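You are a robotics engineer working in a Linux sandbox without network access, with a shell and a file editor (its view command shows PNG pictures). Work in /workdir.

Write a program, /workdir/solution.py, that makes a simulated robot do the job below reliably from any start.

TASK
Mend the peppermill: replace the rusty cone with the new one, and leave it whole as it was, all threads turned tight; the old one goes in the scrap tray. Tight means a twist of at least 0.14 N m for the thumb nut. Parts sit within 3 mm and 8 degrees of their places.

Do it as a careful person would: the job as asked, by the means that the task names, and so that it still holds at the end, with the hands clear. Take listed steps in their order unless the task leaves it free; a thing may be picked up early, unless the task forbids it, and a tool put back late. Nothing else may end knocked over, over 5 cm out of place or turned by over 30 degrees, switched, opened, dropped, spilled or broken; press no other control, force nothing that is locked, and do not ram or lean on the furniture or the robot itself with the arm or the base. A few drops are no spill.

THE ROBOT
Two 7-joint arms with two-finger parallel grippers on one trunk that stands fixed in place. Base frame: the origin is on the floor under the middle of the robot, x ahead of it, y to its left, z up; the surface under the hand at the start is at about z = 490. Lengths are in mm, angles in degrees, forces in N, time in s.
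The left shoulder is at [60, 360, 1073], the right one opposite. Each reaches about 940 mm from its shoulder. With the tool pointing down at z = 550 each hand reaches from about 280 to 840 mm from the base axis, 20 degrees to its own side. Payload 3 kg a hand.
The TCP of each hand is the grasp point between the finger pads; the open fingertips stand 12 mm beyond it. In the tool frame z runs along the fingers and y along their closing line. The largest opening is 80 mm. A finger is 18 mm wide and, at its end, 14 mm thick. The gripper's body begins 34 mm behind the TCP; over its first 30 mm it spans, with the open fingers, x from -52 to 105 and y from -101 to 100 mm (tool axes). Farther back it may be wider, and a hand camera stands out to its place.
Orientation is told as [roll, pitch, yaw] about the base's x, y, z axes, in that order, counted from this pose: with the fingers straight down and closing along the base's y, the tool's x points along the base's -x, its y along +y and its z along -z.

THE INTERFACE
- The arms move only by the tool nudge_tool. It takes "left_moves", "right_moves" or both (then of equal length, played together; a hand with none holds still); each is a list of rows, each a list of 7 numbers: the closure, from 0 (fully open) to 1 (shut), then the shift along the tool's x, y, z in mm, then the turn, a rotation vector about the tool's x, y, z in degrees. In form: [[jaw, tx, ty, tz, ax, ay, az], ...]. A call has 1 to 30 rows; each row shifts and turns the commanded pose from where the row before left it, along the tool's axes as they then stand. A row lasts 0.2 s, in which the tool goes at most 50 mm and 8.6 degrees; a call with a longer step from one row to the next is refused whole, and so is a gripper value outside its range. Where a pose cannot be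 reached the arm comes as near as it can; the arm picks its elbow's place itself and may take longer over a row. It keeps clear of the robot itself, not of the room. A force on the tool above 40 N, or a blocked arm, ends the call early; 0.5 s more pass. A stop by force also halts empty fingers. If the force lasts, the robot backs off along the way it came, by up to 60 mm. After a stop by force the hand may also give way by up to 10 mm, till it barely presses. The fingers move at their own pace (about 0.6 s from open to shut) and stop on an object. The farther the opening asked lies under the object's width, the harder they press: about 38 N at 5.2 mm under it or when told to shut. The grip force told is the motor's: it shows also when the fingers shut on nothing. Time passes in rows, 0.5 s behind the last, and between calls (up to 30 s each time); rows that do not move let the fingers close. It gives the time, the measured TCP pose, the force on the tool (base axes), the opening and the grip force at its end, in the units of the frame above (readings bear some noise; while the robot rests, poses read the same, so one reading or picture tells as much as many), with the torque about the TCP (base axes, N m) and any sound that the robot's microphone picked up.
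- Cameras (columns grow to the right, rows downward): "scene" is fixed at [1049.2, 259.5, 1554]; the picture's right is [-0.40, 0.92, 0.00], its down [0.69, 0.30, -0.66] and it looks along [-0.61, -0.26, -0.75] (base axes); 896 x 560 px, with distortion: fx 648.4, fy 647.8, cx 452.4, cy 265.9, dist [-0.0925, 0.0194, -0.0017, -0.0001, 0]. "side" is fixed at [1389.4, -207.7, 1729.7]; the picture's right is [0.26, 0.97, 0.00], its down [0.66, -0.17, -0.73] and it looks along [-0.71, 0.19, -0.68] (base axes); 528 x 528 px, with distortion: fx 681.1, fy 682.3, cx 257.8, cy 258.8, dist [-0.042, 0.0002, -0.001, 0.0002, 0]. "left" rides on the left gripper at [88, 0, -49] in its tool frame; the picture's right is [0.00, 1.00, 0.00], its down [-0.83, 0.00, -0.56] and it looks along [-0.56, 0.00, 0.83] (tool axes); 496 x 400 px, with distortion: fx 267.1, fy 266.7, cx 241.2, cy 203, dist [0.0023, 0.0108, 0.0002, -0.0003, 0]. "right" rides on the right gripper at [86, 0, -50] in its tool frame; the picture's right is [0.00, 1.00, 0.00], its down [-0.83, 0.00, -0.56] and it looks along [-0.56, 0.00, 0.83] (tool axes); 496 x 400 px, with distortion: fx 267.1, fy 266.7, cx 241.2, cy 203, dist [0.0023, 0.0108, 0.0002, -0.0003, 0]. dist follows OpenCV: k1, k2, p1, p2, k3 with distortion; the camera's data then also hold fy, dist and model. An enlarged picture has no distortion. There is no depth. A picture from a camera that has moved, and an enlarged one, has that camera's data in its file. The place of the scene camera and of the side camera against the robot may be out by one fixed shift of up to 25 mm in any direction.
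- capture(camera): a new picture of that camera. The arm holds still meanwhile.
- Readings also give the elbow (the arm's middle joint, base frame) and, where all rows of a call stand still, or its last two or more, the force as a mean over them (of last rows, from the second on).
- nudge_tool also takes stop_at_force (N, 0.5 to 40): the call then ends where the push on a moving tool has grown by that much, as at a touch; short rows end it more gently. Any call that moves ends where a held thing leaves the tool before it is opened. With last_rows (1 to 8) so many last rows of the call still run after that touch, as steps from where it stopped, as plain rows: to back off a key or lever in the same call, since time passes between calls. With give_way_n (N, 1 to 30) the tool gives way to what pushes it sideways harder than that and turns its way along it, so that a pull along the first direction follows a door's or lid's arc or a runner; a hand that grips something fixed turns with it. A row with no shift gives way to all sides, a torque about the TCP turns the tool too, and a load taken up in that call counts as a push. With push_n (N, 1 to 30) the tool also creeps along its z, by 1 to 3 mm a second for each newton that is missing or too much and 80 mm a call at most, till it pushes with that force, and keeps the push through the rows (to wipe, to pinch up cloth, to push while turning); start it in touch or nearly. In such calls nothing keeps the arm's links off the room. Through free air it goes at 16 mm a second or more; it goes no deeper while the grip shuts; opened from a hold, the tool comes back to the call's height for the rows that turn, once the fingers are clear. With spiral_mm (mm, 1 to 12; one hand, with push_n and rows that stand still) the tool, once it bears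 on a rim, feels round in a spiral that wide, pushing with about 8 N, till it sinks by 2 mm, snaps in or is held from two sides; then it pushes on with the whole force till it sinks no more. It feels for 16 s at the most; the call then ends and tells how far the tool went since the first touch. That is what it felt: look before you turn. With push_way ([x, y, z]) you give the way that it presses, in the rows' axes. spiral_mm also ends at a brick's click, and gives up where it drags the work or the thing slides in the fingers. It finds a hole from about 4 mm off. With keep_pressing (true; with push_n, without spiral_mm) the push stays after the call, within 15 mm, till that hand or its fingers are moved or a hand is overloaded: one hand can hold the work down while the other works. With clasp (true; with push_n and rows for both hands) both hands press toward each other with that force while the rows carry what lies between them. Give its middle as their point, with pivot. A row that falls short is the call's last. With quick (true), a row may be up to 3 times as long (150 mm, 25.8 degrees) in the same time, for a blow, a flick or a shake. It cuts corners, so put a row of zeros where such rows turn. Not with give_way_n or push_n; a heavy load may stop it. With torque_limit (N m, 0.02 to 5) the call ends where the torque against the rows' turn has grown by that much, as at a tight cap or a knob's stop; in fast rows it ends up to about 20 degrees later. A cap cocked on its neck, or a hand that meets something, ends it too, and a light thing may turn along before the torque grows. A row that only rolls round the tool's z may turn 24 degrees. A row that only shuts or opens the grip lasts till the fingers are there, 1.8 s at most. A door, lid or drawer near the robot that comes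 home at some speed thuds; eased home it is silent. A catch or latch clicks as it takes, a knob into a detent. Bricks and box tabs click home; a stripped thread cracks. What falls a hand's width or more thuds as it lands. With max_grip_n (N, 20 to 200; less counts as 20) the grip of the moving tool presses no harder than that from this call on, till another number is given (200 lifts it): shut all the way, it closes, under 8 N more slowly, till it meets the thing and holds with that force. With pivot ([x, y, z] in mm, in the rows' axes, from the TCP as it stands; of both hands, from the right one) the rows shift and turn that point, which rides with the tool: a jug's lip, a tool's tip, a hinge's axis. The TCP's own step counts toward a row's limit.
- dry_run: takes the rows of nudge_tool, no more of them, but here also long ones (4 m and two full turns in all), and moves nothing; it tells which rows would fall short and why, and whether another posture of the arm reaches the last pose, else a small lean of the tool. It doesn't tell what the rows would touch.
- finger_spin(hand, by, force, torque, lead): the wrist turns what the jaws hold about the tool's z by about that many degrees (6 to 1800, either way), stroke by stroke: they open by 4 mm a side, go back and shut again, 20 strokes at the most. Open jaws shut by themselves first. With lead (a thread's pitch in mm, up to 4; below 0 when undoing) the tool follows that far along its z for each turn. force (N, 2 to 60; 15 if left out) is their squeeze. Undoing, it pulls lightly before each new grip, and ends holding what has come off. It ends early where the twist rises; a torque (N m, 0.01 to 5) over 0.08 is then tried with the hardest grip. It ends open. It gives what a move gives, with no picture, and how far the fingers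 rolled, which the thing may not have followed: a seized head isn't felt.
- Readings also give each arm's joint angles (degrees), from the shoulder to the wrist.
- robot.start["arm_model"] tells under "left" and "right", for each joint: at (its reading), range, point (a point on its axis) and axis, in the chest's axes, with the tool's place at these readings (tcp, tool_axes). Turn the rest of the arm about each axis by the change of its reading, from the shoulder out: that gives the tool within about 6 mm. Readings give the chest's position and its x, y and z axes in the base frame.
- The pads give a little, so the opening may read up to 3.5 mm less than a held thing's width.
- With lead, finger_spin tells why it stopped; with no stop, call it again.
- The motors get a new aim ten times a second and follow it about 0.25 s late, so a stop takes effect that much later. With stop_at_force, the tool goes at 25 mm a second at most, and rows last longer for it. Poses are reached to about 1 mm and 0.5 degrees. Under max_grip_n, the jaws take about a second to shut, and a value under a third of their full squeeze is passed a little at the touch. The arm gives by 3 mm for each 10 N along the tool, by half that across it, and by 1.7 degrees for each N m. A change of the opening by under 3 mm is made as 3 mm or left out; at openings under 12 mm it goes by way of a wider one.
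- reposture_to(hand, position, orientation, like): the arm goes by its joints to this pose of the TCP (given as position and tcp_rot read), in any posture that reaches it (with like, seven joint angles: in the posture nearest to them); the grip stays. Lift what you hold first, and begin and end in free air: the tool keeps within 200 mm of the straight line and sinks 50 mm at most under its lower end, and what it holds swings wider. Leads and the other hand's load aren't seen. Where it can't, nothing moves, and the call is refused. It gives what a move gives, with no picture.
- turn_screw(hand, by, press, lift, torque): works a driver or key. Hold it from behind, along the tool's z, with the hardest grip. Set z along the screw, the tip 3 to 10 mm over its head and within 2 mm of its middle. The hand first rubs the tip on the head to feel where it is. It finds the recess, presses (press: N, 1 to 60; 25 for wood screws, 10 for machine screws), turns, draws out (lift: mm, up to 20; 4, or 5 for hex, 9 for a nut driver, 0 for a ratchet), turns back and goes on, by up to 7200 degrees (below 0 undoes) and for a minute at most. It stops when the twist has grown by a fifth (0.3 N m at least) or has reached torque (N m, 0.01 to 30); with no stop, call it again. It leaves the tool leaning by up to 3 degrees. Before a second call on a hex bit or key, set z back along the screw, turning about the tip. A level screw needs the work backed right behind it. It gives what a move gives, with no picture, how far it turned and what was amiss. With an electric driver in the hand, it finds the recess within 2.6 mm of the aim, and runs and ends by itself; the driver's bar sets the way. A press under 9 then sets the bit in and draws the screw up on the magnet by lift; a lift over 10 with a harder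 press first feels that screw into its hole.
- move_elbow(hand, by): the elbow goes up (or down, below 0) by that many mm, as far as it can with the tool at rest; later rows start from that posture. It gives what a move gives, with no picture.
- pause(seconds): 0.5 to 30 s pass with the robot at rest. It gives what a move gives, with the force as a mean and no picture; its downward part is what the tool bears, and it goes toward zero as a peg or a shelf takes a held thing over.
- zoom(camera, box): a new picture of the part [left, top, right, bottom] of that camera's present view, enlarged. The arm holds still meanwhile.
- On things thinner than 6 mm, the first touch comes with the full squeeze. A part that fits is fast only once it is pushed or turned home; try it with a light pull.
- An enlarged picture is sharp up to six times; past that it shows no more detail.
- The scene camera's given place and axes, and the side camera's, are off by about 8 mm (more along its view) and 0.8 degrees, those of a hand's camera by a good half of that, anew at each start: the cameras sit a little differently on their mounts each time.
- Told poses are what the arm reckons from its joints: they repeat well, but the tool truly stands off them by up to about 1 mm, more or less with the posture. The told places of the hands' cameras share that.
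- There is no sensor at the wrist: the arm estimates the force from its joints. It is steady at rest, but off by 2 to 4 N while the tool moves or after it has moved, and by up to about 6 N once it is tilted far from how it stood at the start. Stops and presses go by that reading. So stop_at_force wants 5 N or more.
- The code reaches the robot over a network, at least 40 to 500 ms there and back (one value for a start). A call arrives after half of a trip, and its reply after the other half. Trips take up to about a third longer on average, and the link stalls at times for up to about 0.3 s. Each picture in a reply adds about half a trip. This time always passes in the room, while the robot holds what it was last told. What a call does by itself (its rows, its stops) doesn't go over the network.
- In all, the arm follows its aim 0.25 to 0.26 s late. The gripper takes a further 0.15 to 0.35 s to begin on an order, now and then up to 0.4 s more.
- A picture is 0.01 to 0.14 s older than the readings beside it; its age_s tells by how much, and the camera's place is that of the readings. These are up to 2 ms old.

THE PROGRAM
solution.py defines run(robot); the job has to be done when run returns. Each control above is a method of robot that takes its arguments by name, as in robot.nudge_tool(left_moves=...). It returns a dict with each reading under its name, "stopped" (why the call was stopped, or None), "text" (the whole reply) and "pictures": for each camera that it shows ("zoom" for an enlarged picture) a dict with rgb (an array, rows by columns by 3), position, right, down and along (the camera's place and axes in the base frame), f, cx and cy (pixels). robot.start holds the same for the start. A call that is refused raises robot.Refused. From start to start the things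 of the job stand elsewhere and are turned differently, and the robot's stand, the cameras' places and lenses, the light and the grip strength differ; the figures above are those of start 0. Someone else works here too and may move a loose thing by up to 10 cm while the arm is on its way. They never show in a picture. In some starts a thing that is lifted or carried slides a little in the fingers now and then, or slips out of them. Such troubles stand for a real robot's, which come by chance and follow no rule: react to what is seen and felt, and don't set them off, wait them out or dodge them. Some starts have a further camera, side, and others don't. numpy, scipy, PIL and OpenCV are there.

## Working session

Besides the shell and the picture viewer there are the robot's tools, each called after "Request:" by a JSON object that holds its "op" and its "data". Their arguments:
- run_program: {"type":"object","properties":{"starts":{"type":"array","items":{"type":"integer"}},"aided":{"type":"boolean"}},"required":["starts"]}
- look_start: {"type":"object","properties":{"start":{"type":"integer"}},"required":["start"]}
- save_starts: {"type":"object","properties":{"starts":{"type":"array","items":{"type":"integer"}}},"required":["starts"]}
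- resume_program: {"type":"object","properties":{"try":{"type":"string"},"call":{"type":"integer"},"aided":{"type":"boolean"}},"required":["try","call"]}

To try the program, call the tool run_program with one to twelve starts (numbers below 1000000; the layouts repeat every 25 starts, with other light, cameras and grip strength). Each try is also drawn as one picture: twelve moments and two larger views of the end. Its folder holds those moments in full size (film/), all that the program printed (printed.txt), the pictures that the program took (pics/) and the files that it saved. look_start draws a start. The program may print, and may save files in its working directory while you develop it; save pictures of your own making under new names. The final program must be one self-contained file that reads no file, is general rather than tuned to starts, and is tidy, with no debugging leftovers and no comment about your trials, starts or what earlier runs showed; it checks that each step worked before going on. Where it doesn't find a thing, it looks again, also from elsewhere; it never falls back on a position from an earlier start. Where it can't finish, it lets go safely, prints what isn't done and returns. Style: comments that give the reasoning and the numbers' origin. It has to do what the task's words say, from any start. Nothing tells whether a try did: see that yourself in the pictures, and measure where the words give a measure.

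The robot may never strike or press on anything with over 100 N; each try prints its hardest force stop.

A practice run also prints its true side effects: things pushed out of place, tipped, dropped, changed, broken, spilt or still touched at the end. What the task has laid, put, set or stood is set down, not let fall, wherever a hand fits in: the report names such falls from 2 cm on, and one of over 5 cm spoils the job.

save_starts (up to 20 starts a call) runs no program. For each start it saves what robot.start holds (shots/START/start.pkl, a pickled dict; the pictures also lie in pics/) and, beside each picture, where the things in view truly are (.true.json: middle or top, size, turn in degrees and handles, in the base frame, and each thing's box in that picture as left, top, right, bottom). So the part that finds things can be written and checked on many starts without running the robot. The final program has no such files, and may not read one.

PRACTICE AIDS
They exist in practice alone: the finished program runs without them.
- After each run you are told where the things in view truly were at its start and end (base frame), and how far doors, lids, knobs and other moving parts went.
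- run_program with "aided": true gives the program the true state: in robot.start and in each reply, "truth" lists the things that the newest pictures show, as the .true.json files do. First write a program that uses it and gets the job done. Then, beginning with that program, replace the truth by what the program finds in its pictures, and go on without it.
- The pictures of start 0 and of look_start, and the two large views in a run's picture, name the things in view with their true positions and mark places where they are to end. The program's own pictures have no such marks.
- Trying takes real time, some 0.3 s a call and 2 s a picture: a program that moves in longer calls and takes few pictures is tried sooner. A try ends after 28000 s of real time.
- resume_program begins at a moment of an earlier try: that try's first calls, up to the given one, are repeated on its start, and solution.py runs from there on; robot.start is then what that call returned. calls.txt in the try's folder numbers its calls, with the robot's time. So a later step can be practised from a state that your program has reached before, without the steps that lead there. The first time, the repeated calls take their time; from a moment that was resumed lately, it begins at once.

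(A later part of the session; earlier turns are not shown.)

View /tmp/m.png

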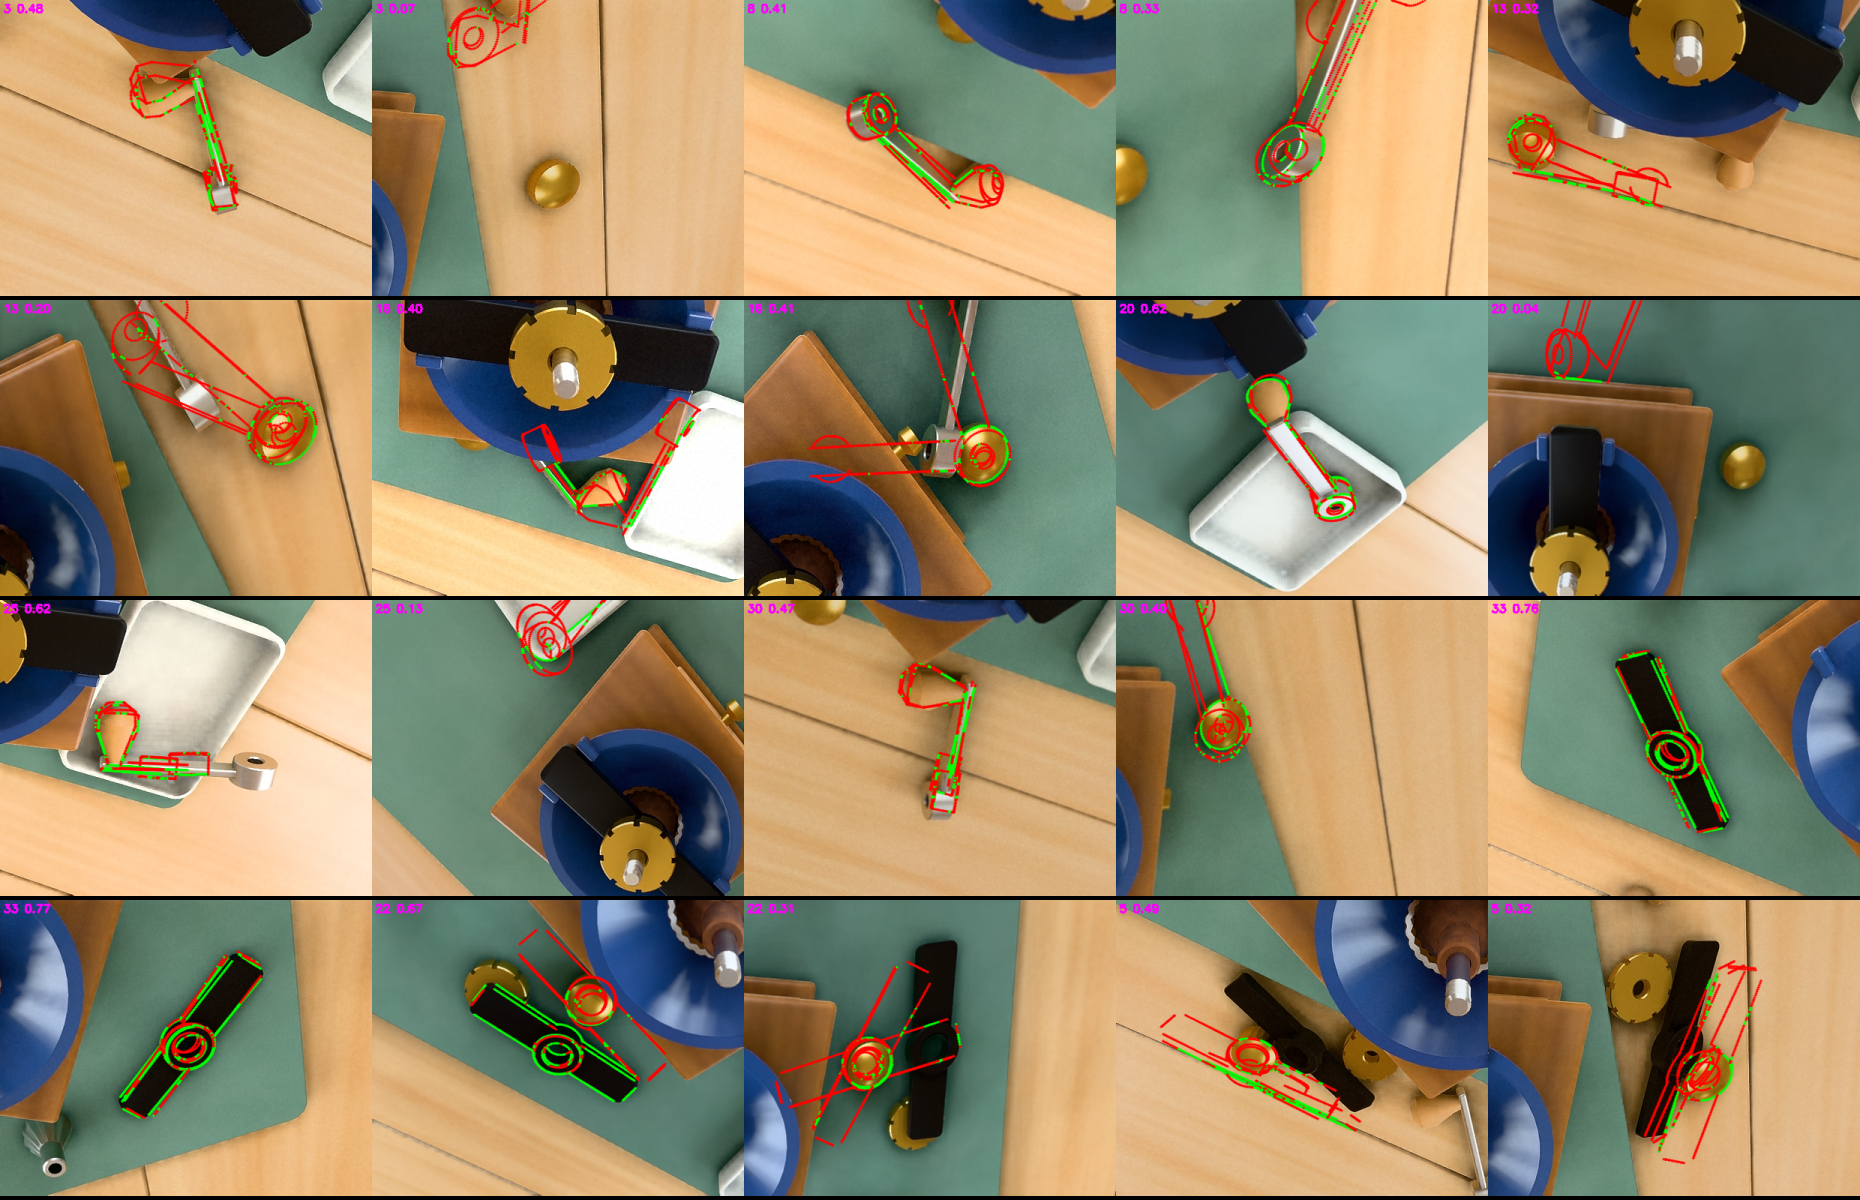

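```bash
cd /workdir && wc -l src/*.py dev/* && cat dev/build.sh && cat src/a_geometry.py src/b_models.py
```

```text
   189 src/a_geometry.py
    61 src/b2_parts.py
    73 src/b_models.py
   224 src/c_vision.py
   119 src/d_arm.py
   404 src/e_eyes.py
   610 src/f_job.py
    67 dev/base.py
     2 dev/build.sh
     0 dev/cal_009_start0.pkl
     1 dev/cal_009_start3.pkl
    86 dev/debug.py
    25 dev/e1.py
    20 dev/e2.py
    47 dev/e3.py
    44 dev/e4.py
    27 dev/e5.py
    22 dev/e6.py
    32 dev/e7.py
    23 dev/e8.py
  1661 dev/fallback_019.py
    19 dev/h1.py
    56 dev/h2.py
     3 dev/lg.sh
    68 dev/meas.py
    50 dev/meas2.py
    32 dev/meas3.py
    11 dev/mont.py
    48 dev/p1.py
    12 dev/p2.py
    18 dev/p3.py
    24 dev/p4.py
    14 dev/sub.py
    12 dev/t1.py
     5 dev/t2.py
    35 dev/t3.py
    45 dev/t4.py
    46 dev/t5.py
    50 dev/vt.py
  4285 total
#!/bin/bash
cd /workdir; cat src/a_geometry.py src/b_models.py src/b2_parts.py src/c_vision.py src/d_arm.py src/e_eyes.py $(ls src/f_job.py 2>/dev/null) "$@" > solution.py; python3 -m py_compile solution.py && wc -l solution.py
"""Mend the peppermill with the left arm and its hand camera.

The mill is a stack on a fixed spindle: cone, bridge, setting wheel, crank, thumb nut. Only the
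nut has a thread. The program unscrews it, lays the upper four parts out on the table, stands the
rusty cone in the scrap tray, and builds the stack up again over the new cone.

The metal parts mirror their surroundings, so their colour says little. They are found by their
edges instead: a model of each thing is fitted to the edges in enlarged pictures. Lengths are in
mm and angles in degrees; a pose is a 4 x 4 matrix from a thing's own frame to the base frame.
"""
import contextlib
import itertools
import math
from dataclasses import dataclass

import cv2
import numpy as np
from scipy.ndimage import map_coordinates
from scipy.spatial.transform import Rotation


class Failure(Exception):
    """A step cannot be finished."""


class Setback(Exception):
    """A step went wrong in a way that a new look and a new attempt may mend."""


# ---------------------------------------------------------------------------------------- poses

def shift(x=0.0, y=0.0, z=0.0):
    pose = np.eye(4)
    pose[:3, 3] = x, y, z
    return pose


def turn(x=0.0, y=0.0, z=0.0):
    """The pose that turns by this rotation vector."""
    pose = np.eye(4)
    pose[:3, :3] = cv2.Rodrigues(np.radians([x, y, z]))[0]
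    return pose


def apply(pose, points):
    return np.asarray(points) @ pose[:3, :3].T + pose[:3, 3]


def varied(pose, change):
    """The pose shifted by change[:3] along its own axes and turned by change[3:] about them."""
    return pose @ shift(*change[:3]) @ turn(*change[3:6])


def wrap(angle, period=360.0):
    return (angle + period / 2) % period - period / 2


def bearing(vector):
    return math.degrees(math.atan2(vector[1], vector[0]))


def tilt(pose):
    return math.degrees(math.acos(np.clip(pose[2, 2], -1, 1)))


def apart(a, b):
    """The level distance between two poses."""
    return float(np.linalg.norm(a[:2, 3] - b[:2, 3]))


inv = np.linalg.inv


# --------------------------------------------------------------------------------------- shapes

def segment(a, b, step):
    """Points and directions along a straight edge."""
    count = max(1, round(np.linalg.norm(b - a) / step))
    return a + (np.arange(count)[:, None] + 0.5) / count * (b - a), np.tile(b - a, (count, 1))


class Lathe:
    """A turned body. Its profile lists (radius, height) upward; rings are its sharp edges."""

    def __init__(self, profile, rings, bore=-99.0, at=(0.0, 0.0), outline=True):
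        self.radii, self.heights = np.array(profile, float).T
        self.bores = np.broadcast_to(bore, len(profile))
        self.rings, self.outline = rings, outline
        self.at = np.array([*at, 0.0])

    def gap(self, points):
        """Roughly the distance of points from the body; below zero inside it."""
        x, y, z = np.moveaxis(points - self.at, -1, 0)
        r = np.hypot(x, y)
        return np.maximum.reduce([r - np.interp(z, self.heights, self.radii),
                                  np.interp(z, self.heights, self.bores) - r,
                                  self.heights[0] - z, z - self.heights[-1]])

    def _arc(self, radius, height, a):
        return (self.at + np.c_[radius * np.cos(a), radius * np.sin(a), 0 * a + height],
                np.c_[-np.sin(a), np.cos(a), 0 * a])

    def _circle(self, radius, height, step):
        count = max(8, int(2 * np.pi * radius / step))
        return self._arc(radius, height, np.linspace(0, 2 * np.pi, count, endpoint=False))

    def surface(self, step):
        count = 2 + int((self.heights[-1] - self.heights[0]) / step)
        heights = np.linspace(self.heights[0], self.heights[-1], count)
        return np.vstack([self._circle(np.interp(z, self.heights, self.radii), z, step)[0]
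                          for z in heights])

    def edges(self, eye, step):
        """Points and directions of the rings, and of the outline as seen from the eye."""
        found = [self._circle(radius, height, step) for radius, height in self.rings]
        if not self.outline:
            return found
        x, y, z = eye - self.at
        toward, slopes = math.atan2(y, x), np.diff(self.radii) / np.diff(self.heights)
        # The line of sight grazes each face of the profile this far round from the eye's side.
        grazes = np.arccos(np.clip((self.radii[1:] + slopes * (z - self.heights[1:]))
                                   / max(math.hypot(x, y), 1e-6), -1, 1))
        for k, side in itertools.product(range(len(slopes)), (-1, 1)):
            ends = np.c_[self.radii, self.heights][k:k + 2]
            if 0 < grazes[k] < np.pi:
                a = toward + side * grazes[k]
                found.append(segment(*(self.at + [r * np.cos(a), r * np.sin(a), h]
                                       for r, h in ends), step))
            # From one face to the next, the outline runs along the corner between them.
            radius, height = ends[0]
            if k and slopes[k] < slopes[k - 1] and (radius, height) not in self.rings:
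                a = np.arange(*sorted(grazes[k - 1:k + 1]), step / radius)
                found.append(self._arc(radius, height, toward + side * a))
        return found


class Block:
    """A box between two corners; lines lists its sharp edges as pairs of end points."""

    def __init__(self, low, high, lines=()):
        self.low, self.high = np.minimum(low, high), np.maximum(low, high)
        self.lines = np.array(lines, float)

    def gap(self, points):
        return np.maximum(self.low - points, points - self.high).max(axis=-1)

    def outside(self, point):
        """The same for one point, as seen from above."""
        return np.maximum(self.low - point, point - self.high)[:2].max()

    def surface(self, step):
        ticks = [np.linspace(a, b, 2 + int((b - a) / step)) for a, b in zip(self.low, self.high)]
        points = np.stack(np.meshgrid(*ticks), -1).reshape(-1, 3)
        return points[self.gap(points) > -1e-6]

    def edges(self, eye, step):
        return [segment(a, b, step) for a, b in self.lines]


class Shape:
    """A thing as a set of pieces; step is the spacing of the points taken along its edges."""

    def __init__(self, step, *pieces):
        self.step, self.pieces = step, pieces
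        self.points = np.vstack([piece.surface(min(4 * step, 8.0)) for piece in pieces])
        self.middle = (self.points.min(axis=0) + self.points.max(axis=0)) / 2
        self.size = float(np.linalg.norm(self.points - self.middle, axis=1).max())

    def gap(self, points):
        return np.min([piece.gap(points) for piece in self.pieces], axis=0)

    def hides(self, points, eye):
        """Which points the shape hides from the eye, all in the shape's own frame."""
        rays = eye - points
        length = np.linalg.norm(rays, axis=1, keepdims=True)
        rays = rays / length
        # Each ray is probed inside the shape's bounding ball, most finely near its start.
        nearest = ((self.middle - points) * rays).sum(axis=1, keepdims=True)
        first = np.clip(nearest - self.size, 0.4, length)
        last = np.clip(nearest + self.size, 0.4, length)
        t = first + (last - first) * np.linspace(0, 1, 24) ** 1.5
        return (self.gap(points[:, None] + t[..., None] * rays[:, None]) < -0.2).any(axis=1)

    def edges(self, eye, coarse=1.0):
        """Points and directions of the edges that can be seen from the eye."""
        found = [e for piece in self.pieces for e in piece.edges(eye, self.step * coarse)]
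        points, directions = (np.vstack(column) for column in zip(*found))
        seen = ~self.hides(points, eye)
        return points[seen], directions[seen]


def rails(x0, x1, half, z):
    """The two long edges of a bar along x."""
    return [[(x0, y, z), (x1, y, z)] for y in (-half, half)]


def frame(half_x, half_y, z, corner):
    """The four sides of a rectangle, short of its rounded corners."""
    return (rails(corner - half_x, half_x - corner, half_y, z)
            + [[(x, corner - half_y, z), (x, half_y - corner, z)] for x in (-half_x, half_x)])


# Sizes are measured on the things themselves, in enlarged pictures from several sides. Each
# frame has its origin on the axis at the thing's foot, z upward and x along the bar or arm.
RIM, SPINDLE_TIP, BOARD_THICKNESS, TRAY_FLOOR = 118.0, 164.0, 14.0, 4.0
HOPPER_RADIUS, KNOB = 52.0, 80.0
MILL = Shape(
    3.0,
    Block((-64, -64, 0), (64, 64, 85), frame(64, 64, 85, 8)),
    Block((-7, -74, 10), (7, 74, 40)),   # the drawer's knob, on whichever side it is
    Lathe([(22, 85), (40, 98), (52, 114), (52, RIM)], [(52, RIM), (46, RIM)],
          bore=(20, 32, 43, 46), outline=False),
    *(Block((x * 44, y * 12, RIM), (x * 54, y * 18, RIM + 6))   # the lugs beside the bridge
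      for x in (-1, 1) for y in (-1, 1)),
    Lathe([(4, 85), (4, SPINDLE_TIP)], [], outline=False))
TRAY = Shape(
    3.0,
    *(Block((s * 41.6, -55, 0), (s * 45.3, 55, 21.8),
            [[(s * x, -45, 21.8), (s * x, 45, 21.8)] for x in (41.6, 45.3)]) for s in (-1, 1)),
    *(Block((-45, s * 51.6, 0), (45, s * 55.2, 21.8),
            [[(-35, s * y, 21.8), (35, s * y, 21.8)] for y in (51.6, 55.2)]) for s in (-1, 1)))
TRAY_INSIDE = Block((-41.6, -51.6, TRAY_FLOOR), (41.6, 51.6, 21.8))
CONE = Shape(
    0.8,
    Lathe([(16.7, 0), (16.7, 4), (8.4, 23.5), (7.5, 24.5), (7.5, 42.9), (6.5, 44)],
          [(16.7, 0), (7.5, 42.9), (6.5, 44), (4.3, 44)], bore=4.3))
BRIDGE = Shape(
    1.0,
    Lathe([(14.5, 0), (14.5, 12.2), (14, 13)],
          [(14.5, 0.2), (14.5, 12.2), (14, 13), (9, 13), (8.2, 11.6), (8.2, 0)], bore=8.2),
    *(Block((s * 9, -10.9, 0), (s * 56, 10.9, 6),
            [line for z in (0.2, 6) for line in rails(s * 9, s * 52, 10.9, z)]
            + [[(s * 56, -7, z), (s * 56, 7, z)] for z in (0.2, 6)]) for s in (-1, 1)))
WHEEL = Shape(
    1.0,
    Lathe([(18, 0), (18, 9.3), (17.4, 10)],
          [(18, 0.5), (18, 9.3), (17.4, 10), (5.15, 10), (4.35, 9.15)], bore=4.35))
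CRANK = Shape(
    1.0,
    Lathe([(11.85, 0), (11.85, 13.2), (11.4, 14)],
          [(11.85, 0.4), (11.85, 13.2), (11.4, 14), (5.05, 14), (4.3, 13.15), (4.6, 0)], bore=4.3),
    Block((12, -6.35, 3.0), (86, 6.35, 6.3), rails(12, 76, 6.35, 6.3) + rails(12, 84, 6.35, 3.0)),
    Lathe([(3.5, 6.3), (11.1, 27), (10.8, 35.5), (4.9, 40.6)], [(10.8, 35.5), (4.9, 40.6)],
          at=(KNOB, 0)))
NUT = Shape(
    0.7,
    Lathe([(13.6, 0), (13.6, 14.5), (13.4, 15.5), (10.8, 18.5), (8.8, 20.4), (5.5, 21.7),
           (2, 22.3)], [(5.1, 0), (13.45, 1.1), (13.4, 15.5)]))

PADS_OFF = 0.37   # the pads' middle plane lies this far along the tool's y


def fingers(opening):
    """The dark finger pads in the tool frame, with the edges that the hand camera sees."""
    pads = []
    for side in (-1, 1):
        inner, outer = (PADS_OFF + side * (opening / 2 + d) for d in (0.0, 9.3))
        first, last = inner + side * 2, outer - side * 2
        pads.append(Block((-9, inner, -5.85), (9, outer, 9), [
            [(9, first, 9), (9, last, 9)], [(9, first, -5.85), (9, last, -5.85)],
            [(-9, first, -5.85), (-9, last, -5.85)], [(9, outer, -5), (9, outer, 8)]]))
    return Shape(0.5, *pads)
```

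```bash
cd /workdir && cat src/b2_parts.py src/c_vision.py
```

```text
def finger_blocks(opening):
    """The whole fingers in the tool frame; they thicken outward toward the palm."""
    return [Block((-half, side * opening / 2, z0), (half, side * (opening / 2 + thick), z1))
            for side in (-1, 1) for half, thick, z0, z1 in ((9, 15, -6, 12), (11, 27, -34, -6))]


# The rest of the hand, each part grown by 6 mm for safety: palm, cameras on both sides, wrist.
PALM = Shape(2.0, Block((-38, -107, -110), (38, 107, -28)), Block((-58, -30, -110), (113, 30, -28)),
             Block((-80, -30, -110), (0, 30, -46)), Block((-90, -90, -240), (90, 90, -105)))
BOARD = Shape(10.0, Block((-215, -150, 0), (215, 150, BOARD_THICKNESS)))


@dataclass(eq=False)
class Thing:
    name: str
    shape: Shape
    rests: list           # the ways it lies on a level surface, as (pose, period of its yaw)
    seat: float = 0.0     # the height of its foot in the mill
    period: int = 360     # the turn after which it looks the same on the spindle
    grip: float = 0.0     # the TCP's height over its foot
    skews: tuple = tuple(range(0, 360, 15))   # yaws of the tool against it that the fingers fit
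    handles: tuple = ()   # (point, axis) of each shank or bar by which it can be carried

    def rest(self, pose):
        """The way of lying that is nearest to this pose, and the period of its yaw."""
        return max(self.rests, key=lambda rest: rest[0][2, :3] @ pose[2, :3])

    def span(self, hold):
        """Middle and width of what is between the pads; they give by 0.8 mm in all."""
        x, y, z = apply(hold, self.shape.points).T
        y = y[(abs(x) < 9) & (abs(y) < 30) & (abs(z - 3) < 9)]
        return ((y.max() + y.min()) / 2, y.max() - y.min() - 0.8) if len(y) else (0.0, 0.0)


UPRIGHT = np.eye(4)
# A fallen cone lies on the rim of its skirt and the end of its neck, 104 degrees from upright.
CONE_RESTS = [(UPRIGHT, 0), (shift(z=17) @ turn(y=104), 360)]
NUT_RESTS = [(UPRIGHT, 0), (shift(z=22.3) @ turn(x=180), 0), (shift(z=13.6) @ turn(y=90), 360)]
CRANK_RESTS = [(shift(z=0.8) @ turn(y=2.5), 360),
               *((shift(z=11.85) @ turn(x=roll), 360) for roll in (85, -85))]
# The wheel is the same on both faces.
WHEEL_RESTS = [(UPRIGHT, 0), (shift(z=18) @ turn(y=90), 180)]
BRIDGE_RESTS = [(UPRIGHT, 180), (shift(z=13) @ turn(x=180), 180)]

# The fingertips stand 12 mm beyond the TCP and are kept 1.5 mm or more over the part's foot.
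# Bridge and cones are held higher, so that the palm stays over the spindle's tip.
X, Z = 0, 2
nut = Thing('thumb nut', NUT, NUT_RESTS, 156.0, 15, 14.5, handles=[((0, 0, 8), Z)])
crank = Thing('crank', CRANK, CRANK_RESTS, 142.0, 360, 13.5, (0, -20, 20),
              [((KNOB, 0, 31), Z), ((0, 0, 9), Z), ((45, 0, 4.7), X)])
wheel = Thing('setting wheel', WHEEL, WHEEL_RESTS, 132.0, 45, 13.5, handles=[((0, 0, 5), Z)])
bridge = Thing('bridge', BRIDGE, BRIDGE_RESTS, RIM, 180, 14.5, (0, 180),
               [((x, 0, 3), X) for x in (0, 27, -27, 46, -46)])
old_cone = Thing('rusty cone', CONE, CONE_RESTS, 88.0, 15, 45.0, handles=[((0, 0, 39), Z)])
new_cone = Thing('new cone', CONE, CONE_RESTS, 88.0, 15, 45.0, handles=[((0, 0, 39), Z)])
tray = Thing('scrap tray', TRAY, [(UPRIGHT, 180)])
NUT_WIDTH = 26.2   # the opening that is read when the pads hold the nut
PITCH = 1.25       # of the spindle's M8 thread
THREAD = 7.5       # how far the nut rises from its seat till it is free


# --------------------------------------------------------------------------------------- vision

class View:
    """A picture with its camera. error leads from the camera's told pose to its true one."""

    def __init__(self, picture, error=np.eye(4)):
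        self.told = shift(*picture['position'])
        self.told[:3, :3] = np.array([picture[k] for k in ('right', 'down', 'along')]).T
        self.pose = self.told @ error
        self.focal = np.array([picture['f'], picture.get('fy', picture['f'])])
        self.centre = np.array([picture['cx'], picture['cy']])
        self.rgb = np.ascontiguousarray(picture['rgb'])
        if picture.get('dist') is not None:
            matrix = np.vstack([np.c_[np.diag(self.focal), self.centre], [0, 0, 1]])
            self.rgb = cv2.undistort(self.rgb, matrix, np.array(picture['dist'], float))
        self.limit = np.array(self.rgb.shape[1::-1]) - 1
        smooth = cv2.GaussianBlur(self.rgb.astype(np.float32), (0, 0), 1.0)
        self.gy, self.gx = np.gradient(smooth, axis=(0, 1))
        # Most pixels show no edge, so the median slope is that of the grain.
        self.grain = max(1.5, 2.5 * float(np.median(np.sqrt((self.gx**2 + self.gy**2).sum(2)))))
        self.fields = {}
        self.screens = []   # (shape, pose) of known things that may hide others

    def pixels(self, local):
        """The pixels of points that are given in the camera's frame."""
        return self.centre + self.focal * local[..., :2] / np.maximum(local[..., 2:], 1.0)

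    def at_height(self, pixels, height):
        rays = np.c_[(pixels - self.centre) / self.focal, np.ones(len(pixels))]
        rays = rays @ self.pose[:3, :3].T
        return self.pose[:3, 3] + rays * (height - self.pose[2, 3]) / rays[:, 2:]

    def scale(self, point):
        """Pixels per mm at a point."""
        return self.focal[0] / max(apply(inv(self.pose), point)[2], 1.0)

    def shows(self, pixels):
        return ((pixels > 2) & (pixels < self.limit - 2)).all(axis=-1)

    def colours(self, points):
        u, v = np.moveaxis(self.pixels(apply(inv(self.pose), points)), -1, 0)
        return np.stack([map_coordinates(self.rgb[..., c].astype(np.float32), [v, u], order=1)
                         for c in range(3)], -1)

    def field(self, blur):
        """Edge directions as complex numbers of twice the angle, whatever the contrast."""
        if blur not in self.fields:
            xx, yy, xy = ((a * b).sum(2) for a, b in
                          ((self.gx, self.gx), (self.gy, self.gy), (self.gx, self.gy)))
            level = cv2.dilate(xx + yy, np.ones((5, 5))) + self.grain**2
            parts = [cv2.GaussianBlur(v / level, (0, 0), blur) for v in (xx - yy, 2 * xy)]
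            self.fields[blur] = np.pad(parts[0] + 1j * parts[1], 1).astype(np.complex64)
        return self.fields[blur]

    def field_at(self, blur, local):
        """The same at points in the camera's frame; it is zero outside the picture."""
        spots = np.clip(self.pixels(local.astype(np.float32)) + 1.5, 0, self.limit + 2).astype(int)
        return self.field(blur)[spots[..., 1], spots[..., 0]]

    def project(self, local, points, directions):
        """The pixels of a shape's edge points, and the edges' normals in the picture."""
        pixels = self.pixels(apply(local, points))
        along = self.pixels(apply(local, points + 1e-3 * directions)) - pixels
        along /= np.linalg.norm(along, axis=1, keepdims=True) + 1e-12
        return pixels, along[:, ::-1] * [1, -1]

    def outline(self, shape, local, coarse=1.0):
        """The edges of a shape posed in the camera's frame: points, pixels, pixel normals."""
        points, directions = shape.edges(inv(local)[:3, 3], coarse)
        for screen, pose in self.screens:
            camera = inv(pose) @ self.pose
            seen = ~screen.hides(apply(camera @ local, points), camera[:3, 3])
            points, directions = points[seen], directions[seen]
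        return points, *self.project(local, points, directions)

    def in_sight(self, shape, pose):
        """The share of a shape's edges that is in the picture and not behind other things."""
        local = inv(self.pose) @ pose
        return (self.shows(self.outline(shape, local)[1]).sum()
                / max(len(shape.edges(inv(local)[:3, 3])[0]), 1))

    def edges_near(self, pixels, normals, reach):
        """The offset of the likeliest edge along each normal, and its weight from 0 to 1."""
        t = np.arange(-math.ceil(reach) - 1.0, math.ceil(reach) + 1.5, 0.5)
        spots = (pixels[:, None] + t[:, None] * normals[:, None]).astype(np.float32)
        gx, gy = (cv2.remap(g, spots, None, cv2.INTER_LINEAR) for g in (self.gx, self.gy))
        across = ((gx * normals[:, :1, None] + gy * normals[:, 1:, None]) ** 2).sum(2)
        total = (gx**2 + gy**2).sum(2)
        before, here, after = across[:, :-2], across[:, 1:-1], across[:, 2:]
        # An edge counts if it runs within 25 degrees of the model's.
        peak = (here >= before) & (here > after) & (here > 0.82 * total[:, 1:-1])
        weight = peak * here / (here + self.grain**2)
        best = (np.arange(len(pixels)), (weight * np.exp(-(t[1:-1] / reach) ** 2)).argmax(1))
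        a, b, c = before[best], here[best], after[best]
        offset = t[1:-1][best[1]] + 0.25 * (a - c) / np.minimum(a - 2 * b + c, -1e-6)
        return np.clip(offset, t[0], t[-1]), weight[best] * self.shows(pixels)


def fit(sights, place, spread, reaches=(1.5, 1.0, 0.6, 0.4)):
    """Find the parameters that lay the shapes' edges on those of the pictures.

    sights lists (view, shape); place(parameters) gives each shape's pose in its camera's frame;
    spread is how far each parameter is expected to lie from zero. Each round looks for edges
    within its reach, in mm. Returns the parameters and the share of the edges that was found.
    """
    spread = np.array(spread, float)
    x = np.zeros(len(spread))
    for reach in reaches:
        matches = []
        for (view, shape), local in zip(sights, place(x)):
            scale = view.focal[0] / max(apply(local, shape.middle)[2], 1.0)
            points, pixels, normals = view.outline(shape, local)
            if len(points) < 20:
                return x, 0.0
            offset, weight = view.edges_near(pixels, normals, max(reach * scale, 4 * reach))
            # The models are good to about 0.15 mm, the edges in a picture to half a pixel.
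            matches.append((view, points, pixels + offset[:, None] * normals, normals, weight,
                            max(0.15 * scale, 0.5)))

        def misfit(x):
            return np.concatenate([
                ((view.pixels(apply(local, points)) - target) * normals).sum(1) / noise
                for (view, points, target, normals, _, noise), local in zip(matches, place(x))])

        found = np.concatenate([m[4] for m in matches])
        # Neighbouring points share their errors: a picture counts as 25 independent ones.
        worth = np.concatenate([m[4] * 25 / len(m[4]) for m in matches])
        error = misfit(x)
        slopes = np.array([(misfit(x + d) - error) / 0.01 for d in 0.01 * np.eye(len(x))]).T
        step = np.zeros(len(x))
        for _ in range(6):
            weight = worth / (1 + ((error + slopes @ step) / (3 * reach)) ** 2)
            step = -np.linalg.solve(slopes.T @ (weight[:, None] * slopes) + np.diag(spread**-2),
                                    slopes.T @ (weight * error) + x * spread**-2)
        x = x + step
    return x, float(np.mean(found * (abs(misfit(x)) < 2)))


def refine(view, shape, pose, spread, axes=np.eye(3)):
    """Fit one pose. spread holds for shifts along and turns about the axes (base by default)."""
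    def moved(x):
        return (shift(*(pose[:3, 3] + axes @ x[:3])) @ turn(*(axes @ x[3:]))
                @ shift(*-pose[:3, 3]) @ pose)
    camera = inv(view.pose)
    x, share = fit([(view, shape)], lambda x: [camera @ moved(x)], spread)
    return share, moved(x)


def template(normals):
    """The factors that turn a field's values into 1 where its edges have these normals."""
    return ((normals[:, 0] - 1j * normals[:, 1]) ** 2).astype(np.complex64)


def scan(view, shape, poses, half, ways=np.eye(3)[:2]):
    """Slide the shape from each pose by up to half along two ways; the best places come first."""
    camera, hits = inv(view.pose), []
    for pose in poses:
        points, pixels, normals = view.outline(shape, camera @ pose, coarse=2.0)
        if view.shows(pixels).sum() < 10:
            continue
        # The wider the scan, the more the edges are blurred: some 50 x 50 slides always cover it.
        scale = view.scale(apply(pose, shape.middle))
        blur = max(1.0, round(max(0.6 * min(shape.step, 1.5), half / 30) * scale * 2) / 2)
        ticks = np.linspace(-half, half, 1 + 2 * math.ceil(half * scale / blur / 1.2))
        slides = np.stack(np.meshgrid(ticks, ticks), -1).reshape(-1, 2) @ ways
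        local = apply(camera @ pose, points) + (slides @ camera[:3, :3].T)[:, None]
        score = (view.field_at(blur, local) @ template(normals)).real / len(points)
        hits.append((float(score.max()) * math.sqrt(blur), shift(*slides[score.argmax()]) @ pose))
    return [pose for _, pose in sorted(hits, key=lambda hit: -hit[0])]


def locate(view, shape, poses, half, spread, axes=np.eye(3), tries=3):
    """The best fit (share of edges found, pose) near the poses, sliding in the axes' x-y plane."""
    hits = scan(view, shape, poses, half, axes.T[:2])[:tries]
    return max((refine(view, shape, pose, spread, axes) for pose in hits),
               key=lambda hit: hit[0], default=(0.0, poses[0]))


def blue_bowls(view):
    """Where the mill's blue hopper may be, as rough middles of its rim; the largest comes first."""
    red, green, blue = np.moveaxis(cv2.blur(view.rgb, (3, 3)) + 6.0, -1, 0)
    mask = ((blue > 1.3 * green) & (blue > 1.6 * red)).astype(np.uint8)
    mask = cv2.morphologyEx(mask, cv2.MORPH_OPEN, np.ones((3, 3)))
    count, labels, stats, middles = cv2.connectedComponentsWithStats(mask)
    found, used = [], np.zeros(count, bool)
    for label in sorted(range(1, count), key=lambda k: -stats[k, cv2.CC_STAT_AREA])[:5]:
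        if used[label] or stats[label, cv2.CC_STAT_AREA] < 60:
            continue
        # Bridge and crank cut the bowl into several patches.
        near = np.linalg.norm(middles - middles[label], axis=1) < stats[label, 2:4].max()
        used |= near
        rows, columns = np.nonzero(near[labels] & (labels > 0))
        rays = np.c_[(np.c_[columns, rows] - view.centre) / view.focal, np.ones(len(rows))]
        rays /= np.linalg.norm(rays, axis=1, keepdims=True)
        # Seen head-on from any side, the bowl is as wide as its rim, which gives its distance.
        facing = Rotation.align_vectors([[0, 0, 1]], [rays.mean(axis=0)])[0]
        rays = facing.apply(rays)
        middle, radius = cv2.minEnclosingCircle((rays[:, :2] / rays[:, 2:]).astype(np.float32))
        local = facing.inv().apply([*middle, 1.0]) * HOPPER_RADIUS / radius
        found.append(apply(view.pose, local))
    # The job is set out on a table in front of the robot.
    return [rim for rim in found if 250 < rim[0] < 1150 and abs(rim[1]) < 750 and rim[2] > 450]


def oddities(view, size, height):
    """Where unknown things stand out from the ground, as points at a height, and how much."""
    scale = view.focal[0] / (view.pose[2, 3] - height)
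    ground = cv2.medianBlur(view.rgb, min(2 * int(1.75 * size * scale) + 1, 255))
    odd = np.abs(np.log((view.rgb + 12.0) / (ground + 12.0))).max(axis=2).astype(np.float32)
    known = np.zeros(odd.shape, np.uint8)
    for shape, pose in view.screens:
        for piece in shape.pieces:
            pixels = view.pixels(apply(inv(view.pose) @ pose, piece.surface(8.0)))
            cv2.fillConvexPoly(known, cv2.convexHull(pixels.clip(-9999, 9999).astype(np.int32)), 1)
    odd[cv2.dilate(known, np.ones((7, 7))) > 0] = 0
    # The opening takes out what is as thin as a groove in the table.
    odd = cv2.morphologyEx(odd, cv2.MORPH_OPEN, np.ones((3, 3)))
    odd = cv2.GaussianBlur(odd, (0, 0), 5 * scale)
    window = np.ones((1 + 2 * int(min(size, 30) * scale),) * 2)
    # The grain of the wood differs from its surroundings by up to a fifth.
    rows, columns = np.nonzero((odd == cv2.dilate(odd, window)) & (odd > 0.22))
    return view.at_height(np.c_[columns, rows], height), odd[rows, columns]
```

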